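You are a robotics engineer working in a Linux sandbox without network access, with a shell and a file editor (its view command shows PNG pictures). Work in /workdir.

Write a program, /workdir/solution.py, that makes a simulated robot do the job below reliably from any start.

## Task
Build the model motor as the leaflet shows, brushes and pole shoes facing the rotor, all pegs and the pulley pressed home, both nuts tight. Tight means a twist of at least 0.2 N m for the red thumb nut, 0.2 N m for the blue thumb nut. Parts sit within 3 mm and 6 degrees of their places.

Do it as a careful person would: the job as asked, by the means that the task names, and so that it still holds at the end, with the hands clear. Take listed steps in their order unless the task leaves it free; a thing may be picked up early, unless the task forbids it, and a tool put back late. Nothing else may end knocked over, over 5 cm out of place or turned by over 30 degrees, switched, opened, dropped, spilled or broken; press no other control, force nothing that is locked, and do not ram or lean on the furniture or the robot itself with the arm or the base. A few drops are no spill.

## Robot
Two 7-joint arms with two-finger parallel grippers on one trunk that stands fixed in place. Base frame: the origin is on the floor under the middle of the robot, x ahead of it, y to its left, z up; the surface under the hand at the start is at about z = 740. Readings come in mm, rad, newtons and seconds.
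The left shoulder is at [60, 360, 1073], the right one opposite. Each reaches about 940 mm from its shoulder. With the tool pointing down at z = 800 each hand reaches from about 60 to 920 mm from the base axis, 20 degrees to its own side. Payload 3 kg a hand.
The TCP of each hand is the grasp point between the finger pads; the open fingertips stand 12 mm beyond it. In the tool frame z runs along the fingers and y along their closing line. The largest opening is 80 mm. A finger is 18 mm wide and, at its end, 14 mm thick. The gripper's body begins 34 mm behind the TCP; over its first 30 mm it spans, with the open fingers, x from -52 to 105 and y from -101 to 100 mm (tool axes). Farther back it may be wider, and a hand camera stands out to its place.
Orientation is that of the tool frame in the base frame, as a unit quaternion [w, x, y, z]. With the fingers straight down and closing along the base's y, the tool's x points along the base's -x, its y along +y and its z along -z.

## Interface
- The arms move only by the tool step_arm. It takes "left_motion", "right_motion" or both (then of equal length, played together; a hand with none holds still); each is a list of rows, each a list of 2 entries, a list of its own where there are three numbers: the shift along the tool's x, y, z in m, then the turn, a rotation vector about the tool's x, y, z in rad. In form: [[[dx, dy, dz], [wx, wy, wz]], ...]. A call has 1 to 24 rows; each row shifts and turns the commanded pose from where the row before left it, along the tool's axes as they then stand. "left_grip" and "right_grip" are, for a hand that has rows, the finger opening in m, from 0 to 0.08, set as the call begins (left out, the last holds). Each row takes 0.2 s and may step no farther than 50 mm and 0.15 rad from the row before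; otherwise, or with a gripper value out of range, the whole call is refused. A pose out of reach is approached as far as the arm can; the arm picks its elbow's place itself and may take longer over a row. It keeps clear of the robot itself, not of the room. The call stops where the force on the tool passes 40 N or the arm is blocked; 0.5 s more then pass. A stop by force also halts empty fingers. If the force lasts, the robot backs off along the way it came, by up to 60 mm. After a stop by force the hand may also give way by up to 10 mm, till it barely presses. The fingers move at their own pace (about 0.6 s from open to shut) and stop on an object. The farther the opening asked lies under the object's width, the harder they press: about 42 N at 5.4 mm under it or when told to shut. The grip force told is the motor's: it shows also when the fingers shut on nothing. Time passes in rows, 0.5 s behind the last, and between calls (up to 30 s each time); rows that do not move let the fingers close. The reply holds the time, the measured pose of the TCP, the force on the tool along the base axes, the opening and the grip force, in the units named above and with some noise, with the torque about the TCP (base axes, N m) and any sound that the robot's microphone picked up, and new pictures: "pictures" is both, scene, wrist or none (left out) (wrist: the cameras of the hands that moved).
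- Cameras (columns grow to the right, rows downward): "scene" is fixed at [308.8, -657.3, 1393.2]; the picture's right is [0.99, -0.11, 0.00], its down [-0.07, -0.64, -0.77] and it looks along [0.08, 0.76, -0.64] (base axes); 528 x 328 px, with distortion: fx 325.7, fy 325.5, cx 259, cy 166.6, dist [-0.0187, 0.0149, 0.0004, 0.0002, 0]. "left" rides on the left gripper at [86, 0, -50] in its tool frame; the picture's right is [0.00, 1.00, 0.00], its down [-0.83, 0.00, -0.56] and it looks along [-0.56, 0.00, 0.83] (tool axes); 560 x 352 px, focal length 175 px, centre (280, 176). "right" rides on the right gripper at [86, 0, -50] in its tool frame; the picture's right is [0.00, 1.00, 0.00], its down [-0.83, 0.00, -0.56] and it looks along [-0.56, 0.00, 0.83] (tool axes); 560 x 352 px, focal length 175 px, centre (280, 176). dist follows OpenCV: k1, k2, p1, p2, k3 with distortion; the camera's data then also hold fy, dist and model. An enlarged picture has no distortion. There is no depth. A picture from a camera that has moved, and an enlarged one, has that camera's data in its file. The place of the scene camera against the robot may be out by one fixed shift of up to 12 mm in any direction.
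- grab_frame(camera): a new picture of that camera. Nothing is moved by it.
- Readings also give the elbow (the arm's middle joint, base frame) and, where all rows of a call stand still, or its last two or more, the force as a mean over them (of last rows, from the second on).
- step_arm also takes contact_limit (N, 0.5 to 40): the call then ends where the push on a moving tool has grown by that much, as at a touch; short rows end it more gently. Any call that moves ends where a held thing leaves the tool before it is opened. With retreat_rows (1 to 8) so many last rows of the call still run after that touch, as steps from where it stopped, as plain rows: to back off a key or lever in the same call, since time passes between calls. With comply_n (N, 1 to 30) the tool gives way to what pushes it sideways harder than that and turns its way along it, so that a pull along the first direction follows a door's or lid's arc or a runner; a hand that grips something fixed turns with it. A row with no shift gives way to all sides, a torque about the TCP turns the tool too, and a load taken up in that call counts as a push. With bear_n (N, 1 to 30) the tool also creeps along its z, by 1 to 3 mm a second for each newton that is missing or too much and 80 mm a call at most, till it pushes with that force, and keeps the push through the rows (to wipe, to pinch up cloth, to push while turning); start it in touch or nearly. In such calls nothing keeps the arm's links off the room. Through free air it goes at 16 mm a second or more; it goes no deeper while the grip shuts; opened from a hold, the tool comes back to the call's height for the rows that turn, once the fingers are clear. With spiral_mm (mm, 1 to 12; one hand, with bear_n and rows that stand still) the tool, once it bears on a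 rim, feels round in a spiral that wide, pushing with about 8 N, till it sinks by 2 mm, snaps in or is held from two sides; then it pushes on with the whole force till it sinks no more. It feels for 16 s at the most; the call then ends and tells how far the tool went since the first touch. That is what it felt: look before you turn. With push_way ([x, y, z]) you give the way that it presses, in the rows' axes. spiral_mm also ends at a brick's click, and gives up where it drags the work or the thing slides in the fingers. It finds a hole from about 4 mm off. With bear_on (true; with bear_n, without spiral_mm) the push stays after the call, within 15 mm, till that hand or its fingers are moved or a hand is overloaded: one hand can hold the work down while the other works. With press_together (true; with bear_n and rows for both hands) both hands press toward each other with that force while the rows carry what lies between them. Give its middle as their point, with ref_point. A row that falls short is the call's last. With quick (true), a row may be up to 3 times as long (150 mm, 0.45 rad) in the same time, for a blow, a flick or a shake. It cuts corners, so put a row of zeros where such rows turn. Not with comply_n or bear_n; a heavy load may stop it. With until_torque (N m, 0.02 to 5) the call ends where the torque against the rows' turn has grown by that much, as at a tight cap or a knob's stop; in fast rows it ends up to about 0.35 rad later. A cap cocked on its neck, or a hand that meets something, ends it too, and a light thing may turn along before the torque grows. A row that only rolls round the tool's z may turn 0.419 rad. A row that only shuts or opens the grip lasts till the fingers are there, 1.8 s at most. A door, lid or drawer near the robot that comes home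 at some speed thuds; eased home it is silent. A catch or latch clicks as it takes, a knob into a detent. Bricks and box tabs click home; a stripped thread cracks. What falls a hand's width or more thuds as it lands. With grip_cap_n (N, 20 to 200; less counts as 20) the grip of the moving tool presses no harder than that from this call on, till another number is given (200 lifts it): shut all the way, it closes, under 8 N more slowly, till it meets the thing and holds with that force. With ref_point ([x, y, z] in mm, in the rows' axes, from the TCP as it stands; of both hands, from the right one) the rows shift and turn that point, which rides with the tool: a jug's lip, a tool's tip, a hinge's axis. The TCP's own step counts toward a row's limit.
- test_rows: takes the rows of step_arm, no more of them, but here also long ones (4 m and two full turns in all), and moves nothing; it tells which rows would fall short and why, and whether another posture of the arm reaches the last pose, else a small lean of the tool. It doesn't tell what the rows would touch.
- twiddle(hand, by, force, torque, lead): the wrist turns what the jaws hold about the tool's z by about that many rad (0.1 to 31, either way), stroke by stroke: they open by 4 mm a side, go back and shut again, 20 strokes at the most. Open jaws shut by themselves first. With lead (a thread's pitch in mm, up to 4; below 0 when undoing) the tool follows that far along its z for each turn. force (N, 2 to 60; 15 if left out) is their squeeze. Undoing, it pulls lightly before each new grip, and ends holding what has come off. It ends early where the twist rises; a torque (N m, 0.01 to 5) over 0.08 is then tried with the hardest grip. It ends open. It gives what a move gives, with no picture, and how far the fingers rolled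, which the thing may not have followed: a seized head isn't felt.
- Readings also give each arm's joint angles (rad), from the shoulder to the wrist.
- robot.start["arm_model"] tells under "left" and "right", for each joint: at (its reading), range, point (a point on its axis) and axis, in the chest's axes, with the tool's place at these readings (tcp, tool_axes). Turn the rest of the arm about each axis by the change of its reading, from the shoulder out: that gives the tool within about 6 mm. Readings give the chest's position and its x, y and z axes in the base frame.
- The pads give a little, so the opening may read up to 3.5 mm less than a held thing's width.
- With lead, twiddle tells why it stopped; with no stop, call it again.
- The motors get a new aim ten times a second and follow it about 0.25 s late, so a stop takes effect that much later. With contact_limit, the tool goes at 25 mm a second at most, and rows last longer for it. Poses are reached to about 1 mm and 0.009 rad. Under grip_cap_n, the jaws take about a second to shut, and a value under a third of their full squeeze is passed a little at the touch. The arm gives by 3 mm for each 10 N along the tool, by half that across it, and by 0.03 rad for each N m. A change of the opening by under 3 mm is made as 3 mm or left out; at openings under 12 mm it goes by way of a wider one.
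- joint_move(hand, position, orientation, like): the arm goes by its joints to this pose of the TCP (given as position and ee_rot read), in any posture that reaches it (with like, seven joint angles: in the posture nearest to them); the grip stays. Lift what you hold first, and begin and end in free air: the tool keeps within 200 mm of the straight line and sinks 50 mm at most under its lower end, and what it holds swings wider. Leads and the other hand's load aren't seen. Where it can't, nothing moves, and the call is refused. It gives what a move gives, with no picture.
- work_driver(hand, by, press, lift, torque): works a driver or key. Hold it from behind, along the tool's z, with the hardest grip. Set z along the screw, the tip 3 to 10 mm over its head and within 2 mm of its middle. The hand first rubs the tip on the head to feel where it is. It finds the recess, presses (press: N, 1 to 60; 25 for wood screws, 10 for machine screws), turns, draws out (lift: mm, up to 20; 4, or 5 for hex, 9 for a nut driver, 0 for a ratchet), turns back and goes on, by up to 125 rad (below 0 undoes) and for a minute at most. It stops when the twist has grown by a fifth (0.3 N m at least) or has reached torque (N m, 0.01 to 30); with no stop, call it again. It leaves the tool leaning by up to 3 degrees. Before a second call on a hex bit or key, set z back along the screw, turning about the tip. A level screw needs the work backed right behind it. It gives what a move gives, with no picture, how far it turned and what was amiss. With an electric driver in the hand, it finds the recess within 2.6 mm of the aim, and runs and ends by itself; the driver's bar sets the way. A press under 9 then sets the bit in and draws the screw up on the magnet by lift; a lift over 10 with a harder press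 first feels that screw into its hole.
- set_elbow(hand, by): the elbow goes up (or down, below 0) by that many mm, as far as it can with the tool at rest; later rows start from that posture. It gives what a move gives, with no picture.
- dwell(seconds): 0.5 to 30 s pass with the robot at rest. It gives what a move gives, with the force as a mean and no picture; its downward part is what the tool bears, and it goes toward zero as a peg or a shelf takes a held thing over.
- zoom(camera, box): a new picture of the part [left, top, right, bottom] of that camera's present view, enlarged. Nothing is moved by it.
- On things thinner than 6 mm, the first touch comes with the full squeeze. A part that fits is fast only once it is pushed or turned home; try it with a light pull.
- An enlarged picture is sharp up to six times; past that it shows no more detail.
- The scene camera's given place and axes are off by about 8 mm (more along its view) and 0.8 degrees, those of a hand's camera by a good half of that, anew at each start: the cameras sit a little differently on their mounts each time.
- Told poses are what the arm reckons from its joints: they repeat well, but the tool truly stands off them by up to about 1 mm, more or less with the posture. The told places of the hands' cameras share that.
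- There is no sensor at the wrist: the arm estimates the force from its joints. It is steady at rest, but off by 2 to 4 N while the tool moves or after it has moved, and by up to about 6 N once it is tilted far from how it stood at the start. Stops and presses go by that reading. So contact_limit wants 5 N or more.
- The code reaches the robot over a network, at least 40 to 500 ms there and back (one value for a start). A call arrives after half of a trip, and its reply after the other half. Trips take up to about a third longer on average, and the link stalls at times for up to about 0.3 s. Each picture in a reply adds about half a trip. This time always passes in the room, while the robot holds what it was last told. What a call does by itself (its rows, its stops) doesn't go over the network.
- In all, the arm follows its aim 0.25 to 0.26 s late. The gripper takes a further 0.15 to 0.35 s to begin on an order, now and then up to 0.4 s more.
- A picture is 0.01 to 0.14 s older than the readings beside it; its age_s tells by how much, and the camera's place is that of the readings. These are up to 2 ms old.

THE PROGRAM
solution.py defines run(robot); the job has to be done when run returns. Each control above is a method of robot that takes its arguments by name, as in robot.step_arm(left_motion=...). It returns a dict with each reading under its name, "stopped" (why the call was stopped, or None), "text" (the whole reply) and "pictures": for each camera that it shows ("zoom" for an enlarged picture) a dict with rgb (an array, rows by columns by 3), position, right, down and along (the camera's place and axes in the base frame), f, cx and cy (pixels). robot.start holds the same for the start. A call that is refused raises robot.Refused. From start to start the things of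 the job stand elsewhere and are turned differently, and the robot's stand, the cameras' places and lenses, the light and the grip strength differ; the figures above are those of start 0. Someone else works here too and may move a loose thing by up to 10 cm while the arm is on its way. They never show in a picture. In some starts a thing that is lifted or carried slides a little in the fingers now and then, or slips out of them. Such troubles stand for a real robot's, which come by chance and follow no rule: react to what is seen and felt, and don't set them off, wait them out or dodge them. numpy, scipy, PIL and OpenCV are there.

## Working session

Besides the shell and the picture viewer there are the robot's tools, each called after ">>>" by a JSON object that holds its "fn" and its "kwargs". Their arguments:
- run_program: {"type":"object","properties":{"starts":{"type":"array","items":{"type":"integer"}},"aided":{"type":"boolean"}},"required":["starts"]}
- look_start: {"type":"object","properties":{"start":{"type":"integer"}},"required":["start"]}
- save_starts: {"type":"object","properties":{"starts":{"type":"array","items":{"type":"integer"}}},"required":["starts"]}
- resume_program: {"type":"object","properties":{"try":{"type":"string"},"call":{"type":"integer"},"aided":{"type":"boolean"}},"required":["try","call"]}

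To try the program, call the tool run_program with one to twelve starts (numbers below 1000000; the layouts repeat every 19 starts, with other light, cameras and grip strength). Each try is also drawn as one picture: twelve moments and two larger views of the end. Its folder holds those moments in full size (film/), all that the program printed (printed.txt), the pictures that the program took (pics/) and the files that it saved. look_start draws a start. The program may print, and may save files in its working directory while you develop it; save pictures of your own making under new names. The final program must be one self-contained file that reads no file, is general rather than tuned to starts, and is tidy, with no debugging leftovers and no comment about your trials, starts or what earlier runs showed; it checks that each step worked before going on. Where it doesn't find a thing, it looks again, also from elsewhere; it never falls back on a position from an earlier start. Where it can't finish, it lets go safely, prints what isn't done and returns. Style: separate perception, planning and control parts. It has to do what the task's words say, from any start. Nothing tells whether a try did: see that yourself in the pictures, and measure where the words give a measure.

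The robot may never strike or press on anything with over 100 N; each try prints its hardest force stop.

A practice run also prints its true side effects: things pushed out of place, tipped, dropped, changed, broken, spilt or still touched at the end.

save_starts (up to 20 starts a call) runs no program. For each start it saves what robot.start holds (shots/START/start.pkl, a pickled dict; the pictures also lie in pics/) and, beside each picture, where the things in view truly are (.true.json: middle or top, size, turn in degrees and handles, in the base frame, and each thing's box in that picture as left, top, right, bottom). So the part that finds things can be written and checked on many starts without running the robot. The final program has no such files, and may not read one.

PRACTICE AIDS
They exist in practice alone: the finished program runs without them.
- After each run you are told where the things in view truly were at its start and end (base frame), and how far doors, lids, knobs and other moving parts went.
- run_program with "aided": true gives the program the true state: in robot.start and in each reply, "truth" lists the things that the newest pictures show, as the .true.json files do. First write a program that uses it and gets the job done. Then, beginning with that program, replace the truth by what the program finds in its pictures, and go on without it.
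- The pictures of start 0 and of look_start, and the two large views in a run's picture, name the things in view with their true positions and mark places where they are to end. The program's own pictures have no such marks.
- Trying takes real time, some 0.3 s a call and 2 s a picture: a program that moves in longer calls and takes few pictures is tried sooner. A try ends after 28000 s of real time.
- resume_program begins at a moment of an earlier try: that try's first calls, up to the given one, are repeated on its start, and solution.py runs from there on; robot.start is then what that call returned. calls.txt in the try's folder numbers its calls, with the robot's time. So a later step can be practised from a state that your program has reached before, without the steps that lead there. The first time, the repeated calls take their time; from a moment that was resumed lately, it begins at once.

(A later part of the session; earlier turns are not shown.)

```bash
cd /workdir && cat src/b_kit.py src/c_vision.py
```

```text
# ======================================================================================
# The kit. Every part is described as it stands in the finished motor: z up, x along the
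# rotor towards the pulley, the origin in the middle of the face that it sits on.
# ======================================================================================

AXIS_HEIGHT = 35.5
ALONG_X = turn("y", 90)


def peg(x, y, length):
    return lathe([(2, 0), (2, 1.6 - length), (0.8, -length)], "metal", shift(x, y), sides=12)


def post_shape(colour):
    solids = [box((-7, 7), (-24, 24), (0, 27), colour), box((-7, 7), (-8.3, 8.3), (27, 31.3), "brass")]
    strokes = [(np.array([x, y, 27.0]), np.array([x, 8.3 * np.sign(y), 27]), unit([x, 0, 0]))
               for x in (-7, 7) for y in (-24, 24)]
    cheek = [(4.5, 31.3), (8.3, 31.3), (8.3, 41), (6.6, 41), (4.5, 38.4)]
    for side in (-1, 1):
        solids += [box((-7, 7), (8.3 * side, 24 * side), (27, 41), colour), peg(0, 15 * side, 14),
                   Solid([(x, y * side, z) for x in (-7, 7) for y, z in cheek], "brass")]
        strokes += circle(np.array([0, 15 * side, 41]), 4.0)
    return Shape(solids, strokes)


def cap_shape(colour):
    return Shape([box((-6.7, 6.7), (-23.7, 23.7), (0.3, 14.7), colour), peg(0, -15, 10), peg(0, 15, 10)])


def brush_shape(colour):
    return Shape([box((-6.75, 6.75), (-12.75, 12.75), (0.25, 47.75), colour), peg(0, -7, 14), peg(0, 7, 14),
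                  box((-4, 4), (13, 19), (32, 40), "brass"), box((-3, 3), (19, 23.3), (33, 39), "black")])


def shoe_shape(colour):
    lip = [[(11, 38), (11, 56), (13.5, 56), (13.5, 46)], [(13.5, 46), (13.5, 56), (19, 56), (19, 53.5)]]
    solids = [box((-18, 18), (-11, 11), (0, 56), colour), peg(-9.5, 0, 14), peg(9.5, 0, 14),
              lathe([(7.9, 56), (7.9, 82.5), (6.5, 84)], "iron"),
              lathe([(2.8, 84), (2.8, 102), (2, 103)], "metal", sides=12)]
    solids += [Solid([(x, y, z) for x in (-18, 18) for y, z in piece], colour, outline=False) for piece in lip]
    rim = [(11, 38), (13.5, 46), (19, 53.5), (19, 56), (11, 56)]
    strokes = [(np.array([x, *a]), np.array([x, *b]), unit([x, 0, 0])) for x in (-18, 18) for a, b in zip(rim, rim[1:])]
    strokes += [(np.array([-18, 19, 56.0]), np.array([18, 19, 56.0]), facing) for facing in (UP, unit([0, 1, -0.5]))]
    return Shape(solids, strokes)


def rotor_shape():
    def drum(profile, colour):
        return lathe(profile, colour, ALONG_X)

    return Shape([drum([(4, -86), (4, 87)], "metal"), drum([(7, -66), (7, -61)], "brass"),
                  drum([(7, 45), (7, 50)], "brass"), drum([(9, -50), (9, -26)], "copper"),
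                  drum([(12, -17), (18, -13), (18, -10)], "copper"), drum([(20, -10), (20, 30)], "iron"),
                  drum([(18, 30), (18, 33), (12, 37)], "copper")])


def pulley_shape():
    profiles = [[(17, -8), (17, -6), (13, -2)], [(13, -2), (13, 2)], [(13, 2), (17, 6), (17, 8)]]
    return Shape([lathe(profile, "orange", ALONG_X, sides=32) for profile in profiles],
                 circle(np.array([0, 0, -8.0]), 5.1, -1, ALONG_X))


def coil_shape():
    return Shape([lathe([(18.5, 0), (18.5, 2)], "black", sides=32), lathe([(17, 2), (17, 25)], "copper", sides=32),
                  lathe([(18.5, 25), (18.5, 27)], "black", sides=32)],
                 circle(np.array([0, 0, 27.0]), 8.5) + circle(np.zeros(3), 8.5, -1))


def bridge_shape():
    holes = [circle(np.array([0, y, z]), 3.8, facing) for y in (-33, 33) for z, facing in ((10, 1), (0, -1))]
    return Shape([box((-12, 12), (-47, 47), (0, 10), "metal")], sum(holes, []))


def nut_shape(colour):
    return Shape([lathe([(12.7, 4), (12.7, 14)], colour, sides=32), lathe([(7, 0), (7, 4)], colour, sides=16)],
                 circle(np.array([0, 0, 14.0]), 3.1) + circle(np.zeros(3), 3.1, -1))


SOCKETS = [(x, y * side, 0.0) for x, y in ((-74, 15), (58, 15), (-38, 26), (-38, 40), (0.5, 33), (19.5, 33))
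           for side in (-1, 1)]


def base_shape():
    strokes = [stroke for socket in SOCKETS for stroke in circle(np.array(socket), 2.6)]
    for x, y, half_x, half_y in ((-74, 0, 8.5, 25.5), (58, 0, 8.5, 25.5), (-38, -33, 9, 15), (-38, 33, 9, 15),
                                 (10, -33, 20, 13), (10, 33, 20, 13)):
        strokes += rectangle((x, y, 0), half_x, half_y) + rectangle((x, y, 0), half_x - 1.6, half_y - 1.6)
    return Shape([box((-95, 95), (-65, 65), (-22, 0), "grey")], strokes, spacing=2.5)


# The hand as boxes (x, y and z ranges) in the tool frame: body, rear block, camera, its rod, wrist.
HAND_BODY = [(-20, 20, -101, 101, -48, -34), (-26, 26, -102, 102, -70, -48), (-32, 32, -102, 102, -150, -70),
             (-52, -20, -17, 17, -82, -45), (70, 108, -17, 17, -84, -46), (25, 75, -8, 8, -104, -66),
             (-46, 46, -46, 46, -215, -105)]
FINGER = [(-9, 9, 0, 15, -7, 12), (-10, 10, 9, 21, -16, -7), (-11, 11, 12, 27.5, -34, -16)]


def finger_boxes(opening):
    half = opening / 2
    return [(x0, x1, *sorted((side * (half + y0), side * (half + y1))), z0, z1)
            for side in (-1, 1) for x0, x1, y0, y1, z0, z1 in FINGER]


@functools.lru_cache(maxsize=None)
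def hand_shape(opening, with_camera=True):
    """The hand at a whole-numbered opening; without the camera it is what that camera sees of it."""
    boxes = np.array(finger_boxes(opening) + (HAND_BODY if with_camera else HAND_BODY[:3]), float)
    if not with_camera:
        boxes += (-1, 1) * 3
    return Shape([box(*b.reshape(3, 2), "hand") for b in boxes], spacing=4)


# ======================================================================================
# Perception: pictures, and fitting shapes to them
# ======================================================================================

NOMINAL_MOUNT = frame_from((86, 0, -50), (-0.827, 0, -0.5623), (-0.5623, 0, 0.827))


def sample(image, pixels):
    """Bilinear look-up of an image at an array of (column, row)."""
    grid = pixels.astype(np.float32).reshape(len(pixels), -1, 2)
    values = cv2.remap(image, grid, None, cv2.INTER_LINEAR, borderMode=cv2.BORDER_REPLICATE)
    return values.reshape(pixels.shape[:-1] + image.shape[2:])


class View:
    """One undistorted picture of a hand camera, with what may stand in its way."""

    def __init__(self, picture, tool, mount, hiders=()):
        self.rgb = picture["rgb"]
        self.focal = picture["f"]
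        self.centre = np.array([picture["cx"], picture["cy"]]) - 0.5
        self.size = np.array(self.rgb.shape[1::-1])
        self.tool = tool
        self.camera = tool @ mount
        self.hiders = list(hiders)
        self.smooth = cv2.GaussianBlur(self.rgb.astype(np.float32), (0, 0), 1.0)
        self.slopes = [cv2.Sobel(self.smooth, -1, *order, scale=1 / 8) for order in ((1, 0), (0, 1))]
        self.grain = max(float(np.median(np.linalg.norm(self.slopes[0], axis=2))), 0.35)

    def pixels(self, in_camera):
        return in_camera[..., :2] / np.maximum(in_camera[..., 2:], 1.0) * self.focal + self.centre

    def project(self, points):
        return self.pixels(carry(inverse(self.camera), points))

    def rays(self, pixels):
        flat = (np.asarray(pixels, float) - self.centre) / self.focal
        return np.concatenate([flat, np.ones_like(flat[..., :1])], axis=-1) @ self.camera[:3, :3].T

    def on_level(self, pixels, height):
        rays, eye = self.rays(pixels), self.camera[:3, 3]
        return eye + rays * (height - eye[2]) / np.minimum(rays[..., 2:], -1e-3)

    def contains(self, pixels, margin=2):
        return np.all((pixels >= margin) & (pixels <= self.size - 1 - margin), axis=-1)

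    def shows(self, points, others=()):
        """Which points are in the picture and not behind a known thing."""
        free = self.contains(self.project(points))
        eye = self.camera[:3, 3]
        for shape, frame in [*self.hiders, *others]:
            towards, to_middle = unit(points - eye), carry(frame, shape.middle) - eye
            near = free & (np.linalg.norm(np.cross(towards, to_middle), axis=1) < shape.radius)
            if near.any():
                back = inverse(frame)
                free[near] = ~shape.blocks(carry(back, points[near]), carry(back, eye))
        return free

    def strength(self, contrast):
        """0 to 1: how surely a colour slope is an edge and not grain or shading."""
        return contrast ** 2 / (contrast ** 2 + (1.5 + 3 * self.grain) ** 2)


@dataclass
class Matches:
    """Points of a shape's edges, and the lines in a picture on which they were found."""
    points: np.ndarray
    normals: np.ndarray
    targets: np.ndarray
    strengths: np.ndarray
    weights: np.ndarray
    scales: np.ndarray

    def misfit(self, view, in_camera):
        """Distance of each point from its line, in mm at the thing."""
        return (np.sum(view.pixels(carry(in_camera, self.points)) * self.normals, axis=1) - self.targets) * self.scales


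def match_edges(shape, view, in_camera, reach, others=()):
    """Looks across each visible edge, up to reach mm to either side, for the likeliest slope."""
    index = shape.edges_seen_from(inverse(in_camera)[:3, 3])
    index = index[view.shows(carry(view.camera @ in_camera, shape.edge_points[index]), others)]
    if len(index) < 5:
        return None
    points = shape.edge_points[index]
    seen = carry(in_camera, points)
    pixels, scales = view.pixels(seen), seen[:, 2] / view.focal
    along = view.pixels(carry(in_camera, points + 0.1 * shape.edge_tangents[index])) - pixels
    weights = shape.edge_weights[index] * np.minimum(np.linalg.norm(along, axis=1) * scales / 0.1, 1.0)
    along = unit(along)
    normals = along[:, ::-1] * (1, -1)
    span = max(reach / np.median(scales), 2.0)
    offsets = np.arange(-np.ceil(span) - 1, np.ceil(span) + 2)
    grid = pixels[:, None] + offsets[:, None] * normals[:, None]
    gx, gy = (sum(sample(slope, grid + k * along[:, None]) for k in (-1.5, 0, 1.5)) / 3 for slope in view.slopes)
    across = np.linalg.norm(gx * normals[:, :1, None] + gy * normals[:, 1:, None], axis=2)
    askew = np.linalg.norm(gx * along[:, :1, None] + gy * along[:, 1:, None], axis=2)
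    before, middle, after = across[:, :-2], across[:, 1:-1], across[:, 2:]
    strengths = view.strength(np.maximum(across - askew, 0)[:, 1:-1]) * ((middle >= before) & (middle > after))
    best = np.argmax(strengths * middle ** 0.3 * np.exp(-(offsets[1:-1] / span) ** 2), axis=1)
    rows = np.arange(len(best))
    a, b, c = before[rows, best], middle[rows, best], after[rows, best]
    found = offsets[1:-1][best] + np.clip((a - c) / np.minimum(2 * (a - 2 * b + c), -1e-6), -0.5, 0.5)
    return Matches(points, normals, np.sum(pixels * normals, axis=1) + found, strengths[rows, best], weights, scales)


def align(shape, views, in_camera, spread, reaches, others=()):
    """Finds the parameters for which in_camera(parameters, view) lays the shape on its edges.

    The parameters start at zero and are held to about +- spread; reaches narrows the search round by round.
    """
    spread = np.asarray(spread, float)
    values = np.zeros(len(spread))
    nudges = np.diag(spread * 1e-3)
    for reach in reaches:
        found = [(view, match_edges(shape, view, in_camera(values, view), reach, others)) for view in views]
        found = [(view, matches) for view, matches in found if matches is not None]
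        if not found:
            break
        trust = np.concatenate([matches.strengths * matches.weights for _, matches in found])
        noise = np.concatenate([np.maximum(0.35 * reach, 0.7 * matches.scales) for _, matches in found])

        def misfits(parameters):
            return np.concatenate([matches.misfit(view, in_camera(parameters, view)) for view, matches in found])

        errors = misfits(values)
        jacobian = np.column_stack([(misfits(values + nudge) - errors) * 1e3 for nudge in nudges])
        step = np.zeros(len(spread))
        for _ in range(4):
            weights = trust / (1 + ((errors + jacobian @ step) / noise) ** 2) ** 2 / (2 * noise) ** 2
            normal = jacobian.T @ (weights[:, None] * jacobian) + np.eye(len(spread))
            step = -np.linalg.solve(normal, jacobian.T @ (weights * errors) + values / spread)
        values = values + step * spread
    return values


def edge_support(shape, views, frame, others=()):
    """The share of the visible edges that the pictures bear out, and their length in samples."""
    borne = total = 0.0
    for view in views:
        in_camera = inverse(view.camera) @ frame
        matches = match_edges(shape, view, in_camera, 0.8, others)
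        if matches is not None:
            close = np.exp(-(matches.misfit(view, in_camera) / np.maximum(0.7, 1.5 * matches.scales)) ** 2)
            borne += np.sum(matches.weights * matches.strengths * close)
            total += np.sum(matches.weights)
    return borne / max(total, 1.0), total


def about_middle(shape, frame, six):
    """The pose moved by a shift and a turn about the shape's middle, both along the outer axes."""
    middle = carry(frame, shape.middle)
    return pose(middle + six[:3], rotation_of(six[3:])) @ pose(-middle) @ frame


def fit_pose(shape, views, frame, spread, reaches=(3, 3, 2, 1.2, 0.8, 0.6), others=()):
    """Refines a pose in the base frame; spread holds three lengths and three angles in degrees."""
    def in_camera(six, view):
        return inverse(view.camera) @ about_middle(shape, frame, six)

    spread = np.r_[spread[:3], np.radians(spread[3:])]
    return about_middle(shape, frame, align(shape, views, in_camera, spread, reaches, others))
```

```bash
cd /workdir && cat src/e_kinematics.py src/g_arm.py dev/common.py dev/build.py dev/xlib.py dev/x1.py
```

```text
# ======================================================================================
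# Planning: the arms' reach, and the room that the hands need
# ======================================================================================

class Kinematics:
    """Forward and inverse kinematics of one arm in the base frame."""

    def __init__(self, model, chest):
        self.zero = np.array(model["at"])
        self.low, self.high = np.array(model["range"]).T
        self.points = carry(chest, model["point"])
        self.axes = unit(model["axis"]) @ chest[:3, :3].T
        self.tool = chest @ frame_from(model["tcp"], *model["tool_axes"][1:])
        self.cross = np.array([np.cross(np.eye(3), axis) for axis in self.axes])
        self.cross_twice = self.cross @ self.cross

    def forward(self, joints):
        """The tool's pose, a point on each joint's axis, and the Jacobian (in m and rad)."""
        angles = (joints - self.zero)[:, None, None]
        turns = np.eye(3) + np.sin(angles) * self.cross + (1 - np.cos(angles)) * self.cross_twice
        rotation, offset = np.eye(3), np.zeros(3)
        points, axes = np.empty((7, 3)), np.empty((7, 3))
        for k in range(7):
            points[k], axes[k] = rotation @ self.points[k] + offset, rotation @ self.axes[k]
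            rotation = rotation @ turns[k]
            offset = points[k] - rotation @ self.points[k]
        tool = pose(offset, rotation) @ self.tool
        return tool, points, np.vstack([np.cross(axes, tool[:3, 3] - points).T / 1000, axes.T])

    def strain(self, joints):
        """Grows as joints near their ends, the elbow swings out or the arm stretches."""
        room = np.minimum(joints - self.low, self.high - joints)
        near_end = np.maximum(np.array([0.7, 0.6, 0.7, 0.35, 0.7, 0.5, 0.6]) - room, 0)
        return 12 * np.sum(near_end ** 2) + 0.5 * joints[2] ** 2 + 4 * max(1.0 - joints[3], 0) ** 2

    def solve(self, target, seed, relax=False, rounds=40):
        """Joints that reach the target from a seed, or None; relax also lets the elbow find its ease."""
        joints = np.array(seed, float)
        for count in range(rounds):
            tool, _, jacobian = self.forward(joints)
            swing = cv2.Rodrigues(target[:3, :3] @ tool[:3, :3].T)[0][:, 0]
            error = np.r_[(target[:3, 3] - tool[:3, 3]) / 1000, swing]
            step = jacobian.T @ np.linalg.solve(jacobian @ jacobian.T + 1e-4 * np.eye(6), error)
            slide = 0.0
            if relax and count < rounds - 6:
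                free = np.linalg.svd(jacobian)[2][-1]
                before, here, after = (self.strain(joints + step + k * free) for k in (-0.1, 0, 0.1))
                slide = np.clip(0.05 * (before - after) / max(before - 2 * here + after, 0.01), -0.25, 0.25)
                step = step + slide * free
            if np.abs(error).max() < 3e-4 and abs(slide) < 0.02:
                return joints
            joints = np.clip(joints + step / max(np.abs(step).max() / 0.5, 1), self.low + 0.03, self.high - 0.03)
        return None

    def posture(self, target):
        """The most comfortable elbow-up posture for a pose, or None."""
        found = []
        for roll, wrist in ((0.0, -0.8), (0.9, -0.8), (-0.9, -0.8)):
            reach = target[:3, 3] - 100 * target[:3, 2] - self.points[0]
            seed = np.array([np.arctan2(reach[1], reach[0]) * np.sign(self.axes[0, 2]), 0.1, 0, 2.1, roll, 0.9, wrist])
            tool = self.forward(seed)[0]
            swing = rotation_of(np.cross(target[:3, 2], tool[:3, 2])) @ target[:3, :3]
            about = np.arctan2(swing[:, 0] @ tool[:3, 1], swing[:, 0] @ tool[:3, 0])
            seed[6] += about * np.sign(self.axes[6] @ self.tool[:3, 2])
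            joints = self.solve(target, np.clip(seed, self.low + 0.1, self.high - 0.1), relax=True)
            if joints is not None:
                found.append(joints)
                if self.strain(joints) < 0.5:
                    break
        return min(found, key=self.strain, default=None)


# ======================================================================================
# Control: one arm, its gripper and its camera
# ======================================================================================

STILL = [[0.0, 0.0, 0.0], [0.0, 0.0, 0.0]]


class Trouble(Exception):
    """Something did not go as planned; the step in hand is to be tried afresh."""


class Arm:
    """Moves one arm and keeps its latest readings."""

    def __init__(self, robot, side):
        self.robot, self.side = robot, side
        chest = pose(robot.start["chest position"], np.array(robot.start["chest axes"]).T)
        self.kinematics = Kinematics(robot.start["arm_model"][side], chest)
        self.picture_size = np.array(robot.start["pictures"][side]["rgb"].shape[1::-1], float)
        self.focal = robot.start["pictures"][side]["f"]
        self.mount = NOMINAL_MOUNT
        self.other = None
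        self.settled = False
        self.read(robot.start)
        self.aim = self.tool

    def read(self, reply):
        w, x, y, z = reply[f"{self.side}_ee_rot"]
        self.tool = pose(reply[f"{self.side}_position"], Rotation.from_quat([x, y, z, w]).as_matrix())
        self.joints = np.array(reply[f"{self.side}_joint angles"])
        self.force = np.array(reply[f"{self.side}_contact_force"])
        self.moment = np.array(reply[f"{self.side}_moment"])
        self.width = reply[f"{self.side}_gripper_width"]

    def call(self, control, **arguments):
        reply = getattr(self.robot, control)(**arguments)
        for arm in (self, self.other):
            arm.read(reply)
        self.settled = control == "dwell"
        return reply

    def rest(self, seconds=0.5):
        return self.call("dwell", seconds=seconds)

    def play(self, rows, opening=None, **options):
        """Plays rows in as many calls as they need, up to the first stop."""
        if opening is not None:
            options[f"{self.side}_grip"] = float(np.clip(opening, 0, 80)) / 1000
        for first in range(0, len(rows), 24):
            reply = self.call("step_arm", **{f"{self.side}_motion": rows[first:first + 24]}, **options)
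            if reply["stopped"]:
                break
        return reply

    def glide(self, *targets, stride=40.0, opening=None, **options):
        """Straight moves through the targets, stride mm a row. Returns the reply."""
        rows, here = [], self.aim
        for target in targets:
            distance, angle = gap(here, target)
            count = int(max(distance / stride, np.radians(angle) / 0.13)) + 1
            path = [between(here, target, k / count) for k in range(count + 1)]
            for a, b in zip(path, path[1:]):
                step = inverse(a) @ b
                rows.append([(step[:3, 3] / 1000).tolist(), vector_of(step[:3, :3]).tolist()])
            here = target
        reply = self.play(rows, opening, **options)
        self.aim = self.tool if reply["stopped"] or gap(self.tool, here)[0] > 6 else here
        return reply

    def swing(self, target, joints):
        """A move by the joints, through free air."""
        x, y, z, w = Rotation.from_matrix(target[:3, :3]).as_quat()
        reply = self.call("joint_move", hand=self.side, position=target[:3, 3].tolist(),
                          orientation=[w, x, y, z], like=[float(q) for q in joints])
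        self.aim = self.tool if reply["stopped"] else target
        return reply

    def set_opening(self, opening, **options):
        return self.play([STILL], opening, **options)

    def picture(self, box_):
        """An enlarged picture of a part of the camera's view, as a View."""
        if not self.settled:
            self.rest()
        picture = self.robot.zoom(camera=self.side, box=[float(v) for v in box_])["pictures"]["zoom"]
        axes = Rotation.from_matrix(np.column_stack([picture["right"], picture["down"], picture["along"]]))
        tool = pose(self.tool[:3, 3], axes.as_matrix() @ NOMINAL_MOUNT[:3, :3].T)
        hiders = [(hand_shape(round(self.width), False), tool), (hand_shape(round(self.other.width)), self.other.tool)]
        return View(picture, tool, self.mount, hiders)

    def picture_of(self, points, margin=6.0):
        """The closest picture that takes in the points with margin mm around them."""
        seen = carry(inverse(self.tool @ self.mount), points)
        depth = np.maximum(seen[:, 2:], 20.0)
        pixels, slack = seen[:, :2] / depth * self.focal + self.picture_size / 2, margin * self.focal / depth
        low, high = (pixels - slack).min(axis=0), (pixels + slack).max(axis=0)
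        size = self.picture_size * np.clip(((high - low) / self.picture_size).max(), 1 / 6, 1)
        corner = np.clip((low + high - size) / 2, 0, self.picture_size - size)
        return self.picture([*corner, *(corner + size)])
import sys, pickle, glob, os, json, time
import numpy as np, cv2
from PIL import Image
np.set_printoptions(precision=2,suppress=True,linewidth=200)
def load(upto='z'):
    g={'__name__':'sol'}
    import types
    m=types.ModuleType('sol'); sys.modules['sol']=m
    for f in sorted(glob.glob('/workdir/src/*.py')):
        if os.path.basename(f)[0]<=upto: exec(compile(open(f).read(),f,'exec'),m.__dict__)
    return {k:v for k,v in m.__dict__.items() if not k.startswith('__')}
def tile(ims,nc,out):
    w=max(i.shape[1] for i in ims);h=max(i.shape[0] for i in ims)
    M=np.zeros((h*((len(ims)+nc-1)//nc),w*nc,3),np.uint8)
    for i,im in enumerate(ims): M[(i//nc)*h:(i//nc)*h+im.shape[0],(i%nc)*w:(i%nc)*w+im.shape[1]]=im if im.ndim==3 else im[...,None]
    Image.fromarray(M).save(out)
def overlay(view,items,S,scale=1,col=(255,0,255)):
    im=cv2.resize(view.rgb,None,fx=scale,fy=scale,interpolation=cv2.INTER_CUBIC).copy()
    for shape,frame in items:
        idx=shape.edges_seen_from(S['carry'](S['inverse'](frame),view.camera[:3,3]))
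        P=S['carry'](frame,shape.edge_points[idx]); P=P[view.shows(P)]
        for u,v in (view.project(P)+.5)*scale-.5:
            cv2.circle(im,(int(round(u*16)),int(round(v*16))),int(8*scale),col,-1,cv2.LINE_AA,4)
    return im
import sys,glob,os
"""build.py [upto-letter] [extra files]: concatenates src into solution.py"""
upto=sys.argv[1] if len(sys.argv)>1 else 'z'
s=''.join(open(f).read() for f in sorted(glob.glob('/workdir/src/*.py')) if os.path.basename(f)[0]<=upto)
for f in sys.argv[2:]: s+='\n\n'+open('/workdir/dev/'+f).read()
compile(s,'solution.py','exec')
open('/workdir/solution.py','w').write(s)
print(len(s.splitlines()),'lines')
import pickle, os, time
from PIL import Image
np.set_printoptions(precision=2,suppress=True,linewidth=200)
LOG=open('log.txt','w',buffering=1)
def log(*a): print(*a,file=LOG)
DOWN=turn('y',180)
def arms_of(robot):
    L,R=Arm(robot,'left'),Arm(robot,'right'); L.other,R.other=R,L
    s=int(os.getcwd().split('start')[-1].split('_')[0])
    M=pickle.load(open('/workdir/tmp/mounts.pkl','rb'))
    L.mount,R.mount=M[s,'left'],M[s,'right']
    return L,R
def go(a,T):
    q=a.kinematics.posture(T); t=time.time()
    r=a.swing(T,q); log('go',a.side,r['clock'],r['stopped'],np.array(gap(a.tool,T)),a.joints-q,round(a.kinematics.strain(q),2)); return r
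def note(tag,a,r):
    extra=[l for l in r['text'].split('\n') if not l.startswith(('left','right','chest','clock'))]
    log(tag,a.side,r['clock'],r['stopped'],a.tool[:3,3],'F',a.force,'M',a.moment,'w',a.width,r[a.side+'_grip_force'],extra)
CNT=[0]
def show(v,items,tag=''):
    im=cv2.resize(v.rgb,None,fx=1.5,fy=1.5,interpolation=cv2.INTER_CUBIC).copy()
    for shape,frame in items:
        idx=shape.edges_seen_from(carry(inverse(frame),v.camera[:3,3]))
        P=carry(frame,shape.edge_points[idx]); P=P[v.shows(P,[i for i in items if i[0] is not shape])]
        for u,w in (v.project(P)+.5)*1.5-.5: cv2.circle(im,(int(round(u*16)),int(round(w*16))),12,(255,0,255),-1,cv2.LINE_AA,4)
    Image.fromarray(im).save(f'v{CNT[0]:03d}_{tag}.png'); CNT[0]+=1
def tru(r,name):
    return [ (t['centre'],t.get('yaw'),t.get('tilt')) for t in r.get('truth',[]) if t['name']==name]
def run(robot):
    L,R=arms_of(robot)
    post=post_shape('black'); base=base_shape(); B=shift(500,50,762)@turn('z',-90)
    go(R,shift(450,-300,1000)@DOWN)
    F=shift(372,328,747)@turn('z',195)@turn('y',90)@pose(-post.middle)
    gA=frame_from((-6.5,0,10),(0,1,0),(1,0,0))
    if gA[2,0]>0: gA=gA@turn('z',180)
    T=F@gA
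    go(L,T@shift(z=-80))
    v=L.picture_of(carry(F,post.corners)); F=fit_pose(post,[v],F,[3,3,.3,1,1,3]); show(v,[(post,F)],'pre'); log(F,edge_support(post,[v],F))
    T=F@gA
    note('down',L,L.glide(T@shift(z=-15),T,opening=58,stride=25))
    note('shut',L,L.set_opening(0))
    note('up',L,L.glide(T@shift(z=-80)))
    F=L.tool@inverse(gA)
    v=L.picture_of(carry(F,post.corners)); F2=fit_pose(post,[v],F,[2,2,2,3,3,3]); show(v,[(post,F2)],'held'); log(inverse(F)@F2,edge_support(post,[v],F2))
    inh=inverse(L.tool)@F2
    # handover: part z towards right-up
    H=frame_from((450,50,930),(1,0,0),(0,-1,1))
    if (H@gA)[2,2]>0: H=H@turn('z',180)
    go(L,H@inverse(inh))
    gB=frame_from((0,0,37),(0,1,0),(0,0,-1))
    if gB[0,0]<0: gB=gB@turn('z',180)
    F=L.tool@inh
    go(R,F@gB@shift(z=-70))
    v=R.picture_of(carry(F,post.corners)); F2=fit_pose(post,[v],F,[2,2,2,2,2,2]); show(v,[(post,F2)],'hand'); log(inverse(F)@F2,edge_support(post,[v],F2))
    T=F2@gB
    note('in',R,R.glide(T@shift(z=-15),T,opening=58,stride=20)); log(gap(R.tool,T))
    Image.fromarray(robot.zoom(camera='scene',box=[230,20,400,130])['pictures']['zoom']['rgb']).save('scene1.png')
    r=R.set_opening(0); note('shut',R,r); note('  L',L,r)
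    r=L.set_opening(60); note('open',L,r); note('  R',R,r)
    note('back',L,L.glide(L.aim@shift(z=-70)))
    F=R.tool@inverse(gB)
    v=R.picture_of(carry(F,post.corners)); F2=fit_pose(post,[v],F,[2,2,2,3,3,3]); show(v,[(post,F2)],'heldB'); log(inverse(F)@F2,edge_support(post,[v],F2))
    inh=inverse(R.tool)@F2
    go(L,shift(450,400,1000)@DOWN)
    seat=B@shift(-74,0,0)
    c=[(R.kinematics.strain(q),k) for k in (0,180) for q in [R.kinematics.posture(seat@turn('z',k)@inverse(inh))] if q is not None]; log(c)
    seat=seat@turn('z',min(c)[1])
    go(R,shift(z=60)@seat@inverse(inh))
    R.glide(shift(z=22)@seat@inverse(inh))
    F=R.tool@inh
    v=R.picture_of(np.vstack([carry(F,post.corners),carry(seat,post.corners)]),15)
    F2=fit_pose(post,[v],F,[1,1,1,2,2,2]); B2=fit_pose(base,[v],B,[1,1,.5,.1,.1,.5],(1.5,1,.8,.6),[(post,F2)]); show(v,[(post,F2),(base,B2)],'hover'); log(inverse(F)@F2,inverse(B)@B2)
    inh=inverse(v.tool)@F2; seat=B2@inverse(B)@seat
    for z in (17,15,13,11,9,7,5,3,1,-1,-3,-5,-7):
        r=R.glide(shift(z=z)@seat@inverse(inh)); note(f'z{z}',R,r); log('    part',carry(inverse(seat),(R.tool@inh)[:3,3]))
        if r['stopped']: break
    F=R.tool@inh
    v=R.picture_of(carry(F,post.corners),15); F2=fit_pose(post,[v],F,[1,1,3,2,2,2]); show(v,[(post,F2),(base,B2)],'in'); log(inverse(seat)@F2)
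    note('open',R,R.set_opening(60))
    r=R.glide(R.tool@shift(z=-60),pictures='wrist'); note('up',R,r); log(tru(r,'black bearing post'))
    v=R.picture_of(carry(F,post.corners),15); F2=fit_pose(post,[v],F2,[1,1,3,2,2,2]); show(v,[(post,F2),(base,B2)],'done'); log(inverse(seat)@F2)
```

```bash
cd /workdir && python3 -c "
from PIL import Image
im=Image.open('tmp/a.png'); print(im.size)
im.resize((im.width*2//3,im.height*2//3),Image.LANCZOS).save('tmp/a2.png')"; cat runs/009_start0/log.txt | cut -c1-220 | head -70
```

```text
(1680, 2112)
go right 2.4 None [0.2  0.16] [ 0.02  0.   -0.01 -0.   -0.01  0.    0.01] 0.0
go left 7.3 None [0.5  0.29] [ 0.12 -0.   -0.14  0.   -0.03 -0.    0.01] 1.02
[[  0.     0.25  -0.97 384.71]
 [ -0.    -0.97  -0.25 331.33]
 [ -1.     0.    -0.   746.81]
 [  0.     0.     0.     1.  ]] (np.float64(0.793812280458615), np.float64(320.44440820263065))
down left 11.0 None [375.3 328.6 754. ] F [-1.4 -0.2  0.1] M [-0.05 -0.2   0.15] w 58.1 0.1 []
shut left 12.9 None [374.4 328.6 753.5] F [-0.8 -0.1 -0.3] M [-0.01 -0.1   0.15] w 47.2 42.8 []
up left 14.3 None [374.2 329.6 833.8] F [ 0.1  0.1 -1.5] M [-0.1  -0.09 -0.24] w 47.2 41.7 []
[[ 1.    0.01 -0.01  1.15]
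 [-0.01  1.   -0.   -0.11]
 [ 0.01  0.    1.   -0.11]
 [ 0.    0.    0.    1.  ]] (np.float64(0.7134212743651328), np.float64(267.19824105187297))
go left 19.3 None [0.93 0.22] [-0.07 -0.    0.07  0.   -0.    0.    0.  ] 0.0
go right 23.1 None [0.38 0.14] [ 0.02  0.   -0.02 -0.   -0.   -0.    0.  ] 0.0
[[ 1.   -0.    0.01 -1.68]
 [ 0.    1.    0.    0.01]
 [-0.01 -0.    1.   -1.53]
 [ 0.    0.    0.    1.  ]] (np.float64(0.7833152615879468), np.float64(343.6230500068292))
in right 26.7 None [449.2  24.6 956.5] F [0.2 2.  2.6] M [-0.5  -0.17 -0.21] w 58.1 0.1 []
(np.float64(0.7086479499511931), np.float64(0.2065321172853281))
shut right 29.2 None [449.7  24.7 956.5] F [1.1 2.  2.5] M [-0.82 -0.14 -0.37] w 47.6 42.1 []
  L left 29.2 None [449.8  47.8 942.1] F [-2.5 -2.1 -1.3] M [0.45 0.05 0.19] w 47.2 42.0 []
open left 30.6 None [449.8  47.8 942.1] F [-1.8 -1.3 -1.1] M [0.06 0.04 0.04] w 60.1 0.1 []
  R right 30.6 None [449.5  24.7 956.4] F [0.3 1.1 2.1] M [-0.43 -0.13 -0.2 ] w 47.6 41.5 []
back left 31.7 None [449.   97.3 991.7] F [-0.9 -1.  -1.6] M [-0.03  0.14  0.06] w 60.1 0.1 []
[[ 1.    0.01  0.01 -0.31]
 [-0.01  1.   -0.01 -0.1 ]
 [-0.01  0.01  1.   -0.31]
 [ 0.    0.    0.    1.  ]] (np.float64(0.782804584874992), np.float64(328.8149602831971))
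go left 37.4 None [0.63 0.36] [-0.   -0.    0.    0.   -0.   -0.01  0.  ] 0.0
[(np.float64(1.980200510940928e-08), 0), (np.float64(1.1952768025826157), 180)]
go right 40.4 None [0.26 0.31] [ 0.02  0.   -0.02 -0.    0.01  0.   -0.01] 0.0
[[ 1.   -0.01 -0.02  0.98]
 [ 0.01  1.    0.01 -0.12]
 [ 0.02 -0.01  1.   -1.6 ]
 [ 0.    0.    0.    1.  ]] [[ 1.   -0.    0.    0.03]
 [ 0.    1.   -0.    0.26]
 [-0.    0.    1.    0.24]
 [ 0.    0.    0.    1.  ]]
z17 right 44.6 None [500.2 122.6 816.9] F [-0.9  0.6 -1.4] M [-0.1  -0.2   0.05] w 47.6 41.8 []
    part [ 0.41 -0.25 17.06]
z15 right 45.5 None [500.2 122.6 814.9] F [-0.4 -0.4  0.5] M [-0.02 -0.13  0.05] w 47.6 41.8 []
    part [ 0.41 -0.25 15.06]
z13 right 46.5 None [500.4 122.7 812.8] F [-0.7  0.8 -0.7] M [-0.15 -0.15 -0.01] w 47.6 42.4 []
    part [ 0.31 -0.05 12.96]
z11 right 47.5 None [500.2 123.2 811.6] F [-0.1  3.1  0.2] M [-0.12 -0.09 -0.02] w 47.6 42.0 []
    part [-0.3  -0.25 11.76]
z9 right 48.6 None [500.4 123.4 810.2] F [-1.3  2.7  0.4] M [-0.08 -0.26 -0.02] w 47.6 42.3 []
    part [-0.5  -0.04 10.36]
z7 right 49.6 None [500.3 123.4 809.4] F [-1.4  2.7  3.2] M [-0.03 -0.21 -0.03] w 47.6 42.3 []
    part [-0.66 -0.09  9.57]
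z5 right 50.5 None [500.7 123.5 808.5] F [-0.7  1.1  5. ] M [-0.17 -0.01  0.02] w 47.6 42.0 []
    part [-0.6   0.26  8.66]
z3 right 51.5 None [500.6 123.3 805.8] F [-2.3  1.1  5.9] M [-0.08 -0.08 -0.03] w 47.6 42.1 []
    part [-0.4   0.16  5.96]
z1 right 52.5 None [500.6 123.2 805.3] F [-2.6  1.4 10. ] M [-0.1   0.   -0.04] w 47.6 41.5 []
    part [-0.4   0.26  5.46]
z-1 right 53.5 None [500.6 123.8 804.7] F [-2.3 -0.6 13.2] M [-0.28  0.22 -0.02] w 47.6 41.7 []
    part [-0.9   0.16  4.86]
z-3 right 54.5 None [500.5 123.7 804.2] F [-3.5 -0.5 16.6] M [-0.19  0.16 -0.04] w 47.6 42.2 []
    part [-0.8   0.06  4.36]
z-5 right 55.7 stopped in row 1 (right hand): the force on the tool passed its limit at 40 N (the readings are from after the stop); the commanded pose is now the measured one [500.4 124.2 798.9] F [0.3 2.3 0.8] M [-0.15
    part [-1.24  0.22 -0.94]
[[ 1.    0.02 -0.05 -0.08]
 [-0.02  1.    0.    0.08]
 [ 0.05  0.    1.   -1.16]
 [ 0.    0.    0.    1.  ]]
open right 59.1 None [500.4 124.2 798.8] F [ 0.1  1.7 -0.8] M [-0.17  0.07  0.07] w 60.5 0.1 ['stops so far: 1, the hardest at 40 N']
up right 60.3 None [500.2 122.9 858.1] F [ 1.   1.7 -2.1] M [-0.19  0.06  0.06] w 60.5 0.1 ['stops so far: 1, the hardest at 40 N']
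```

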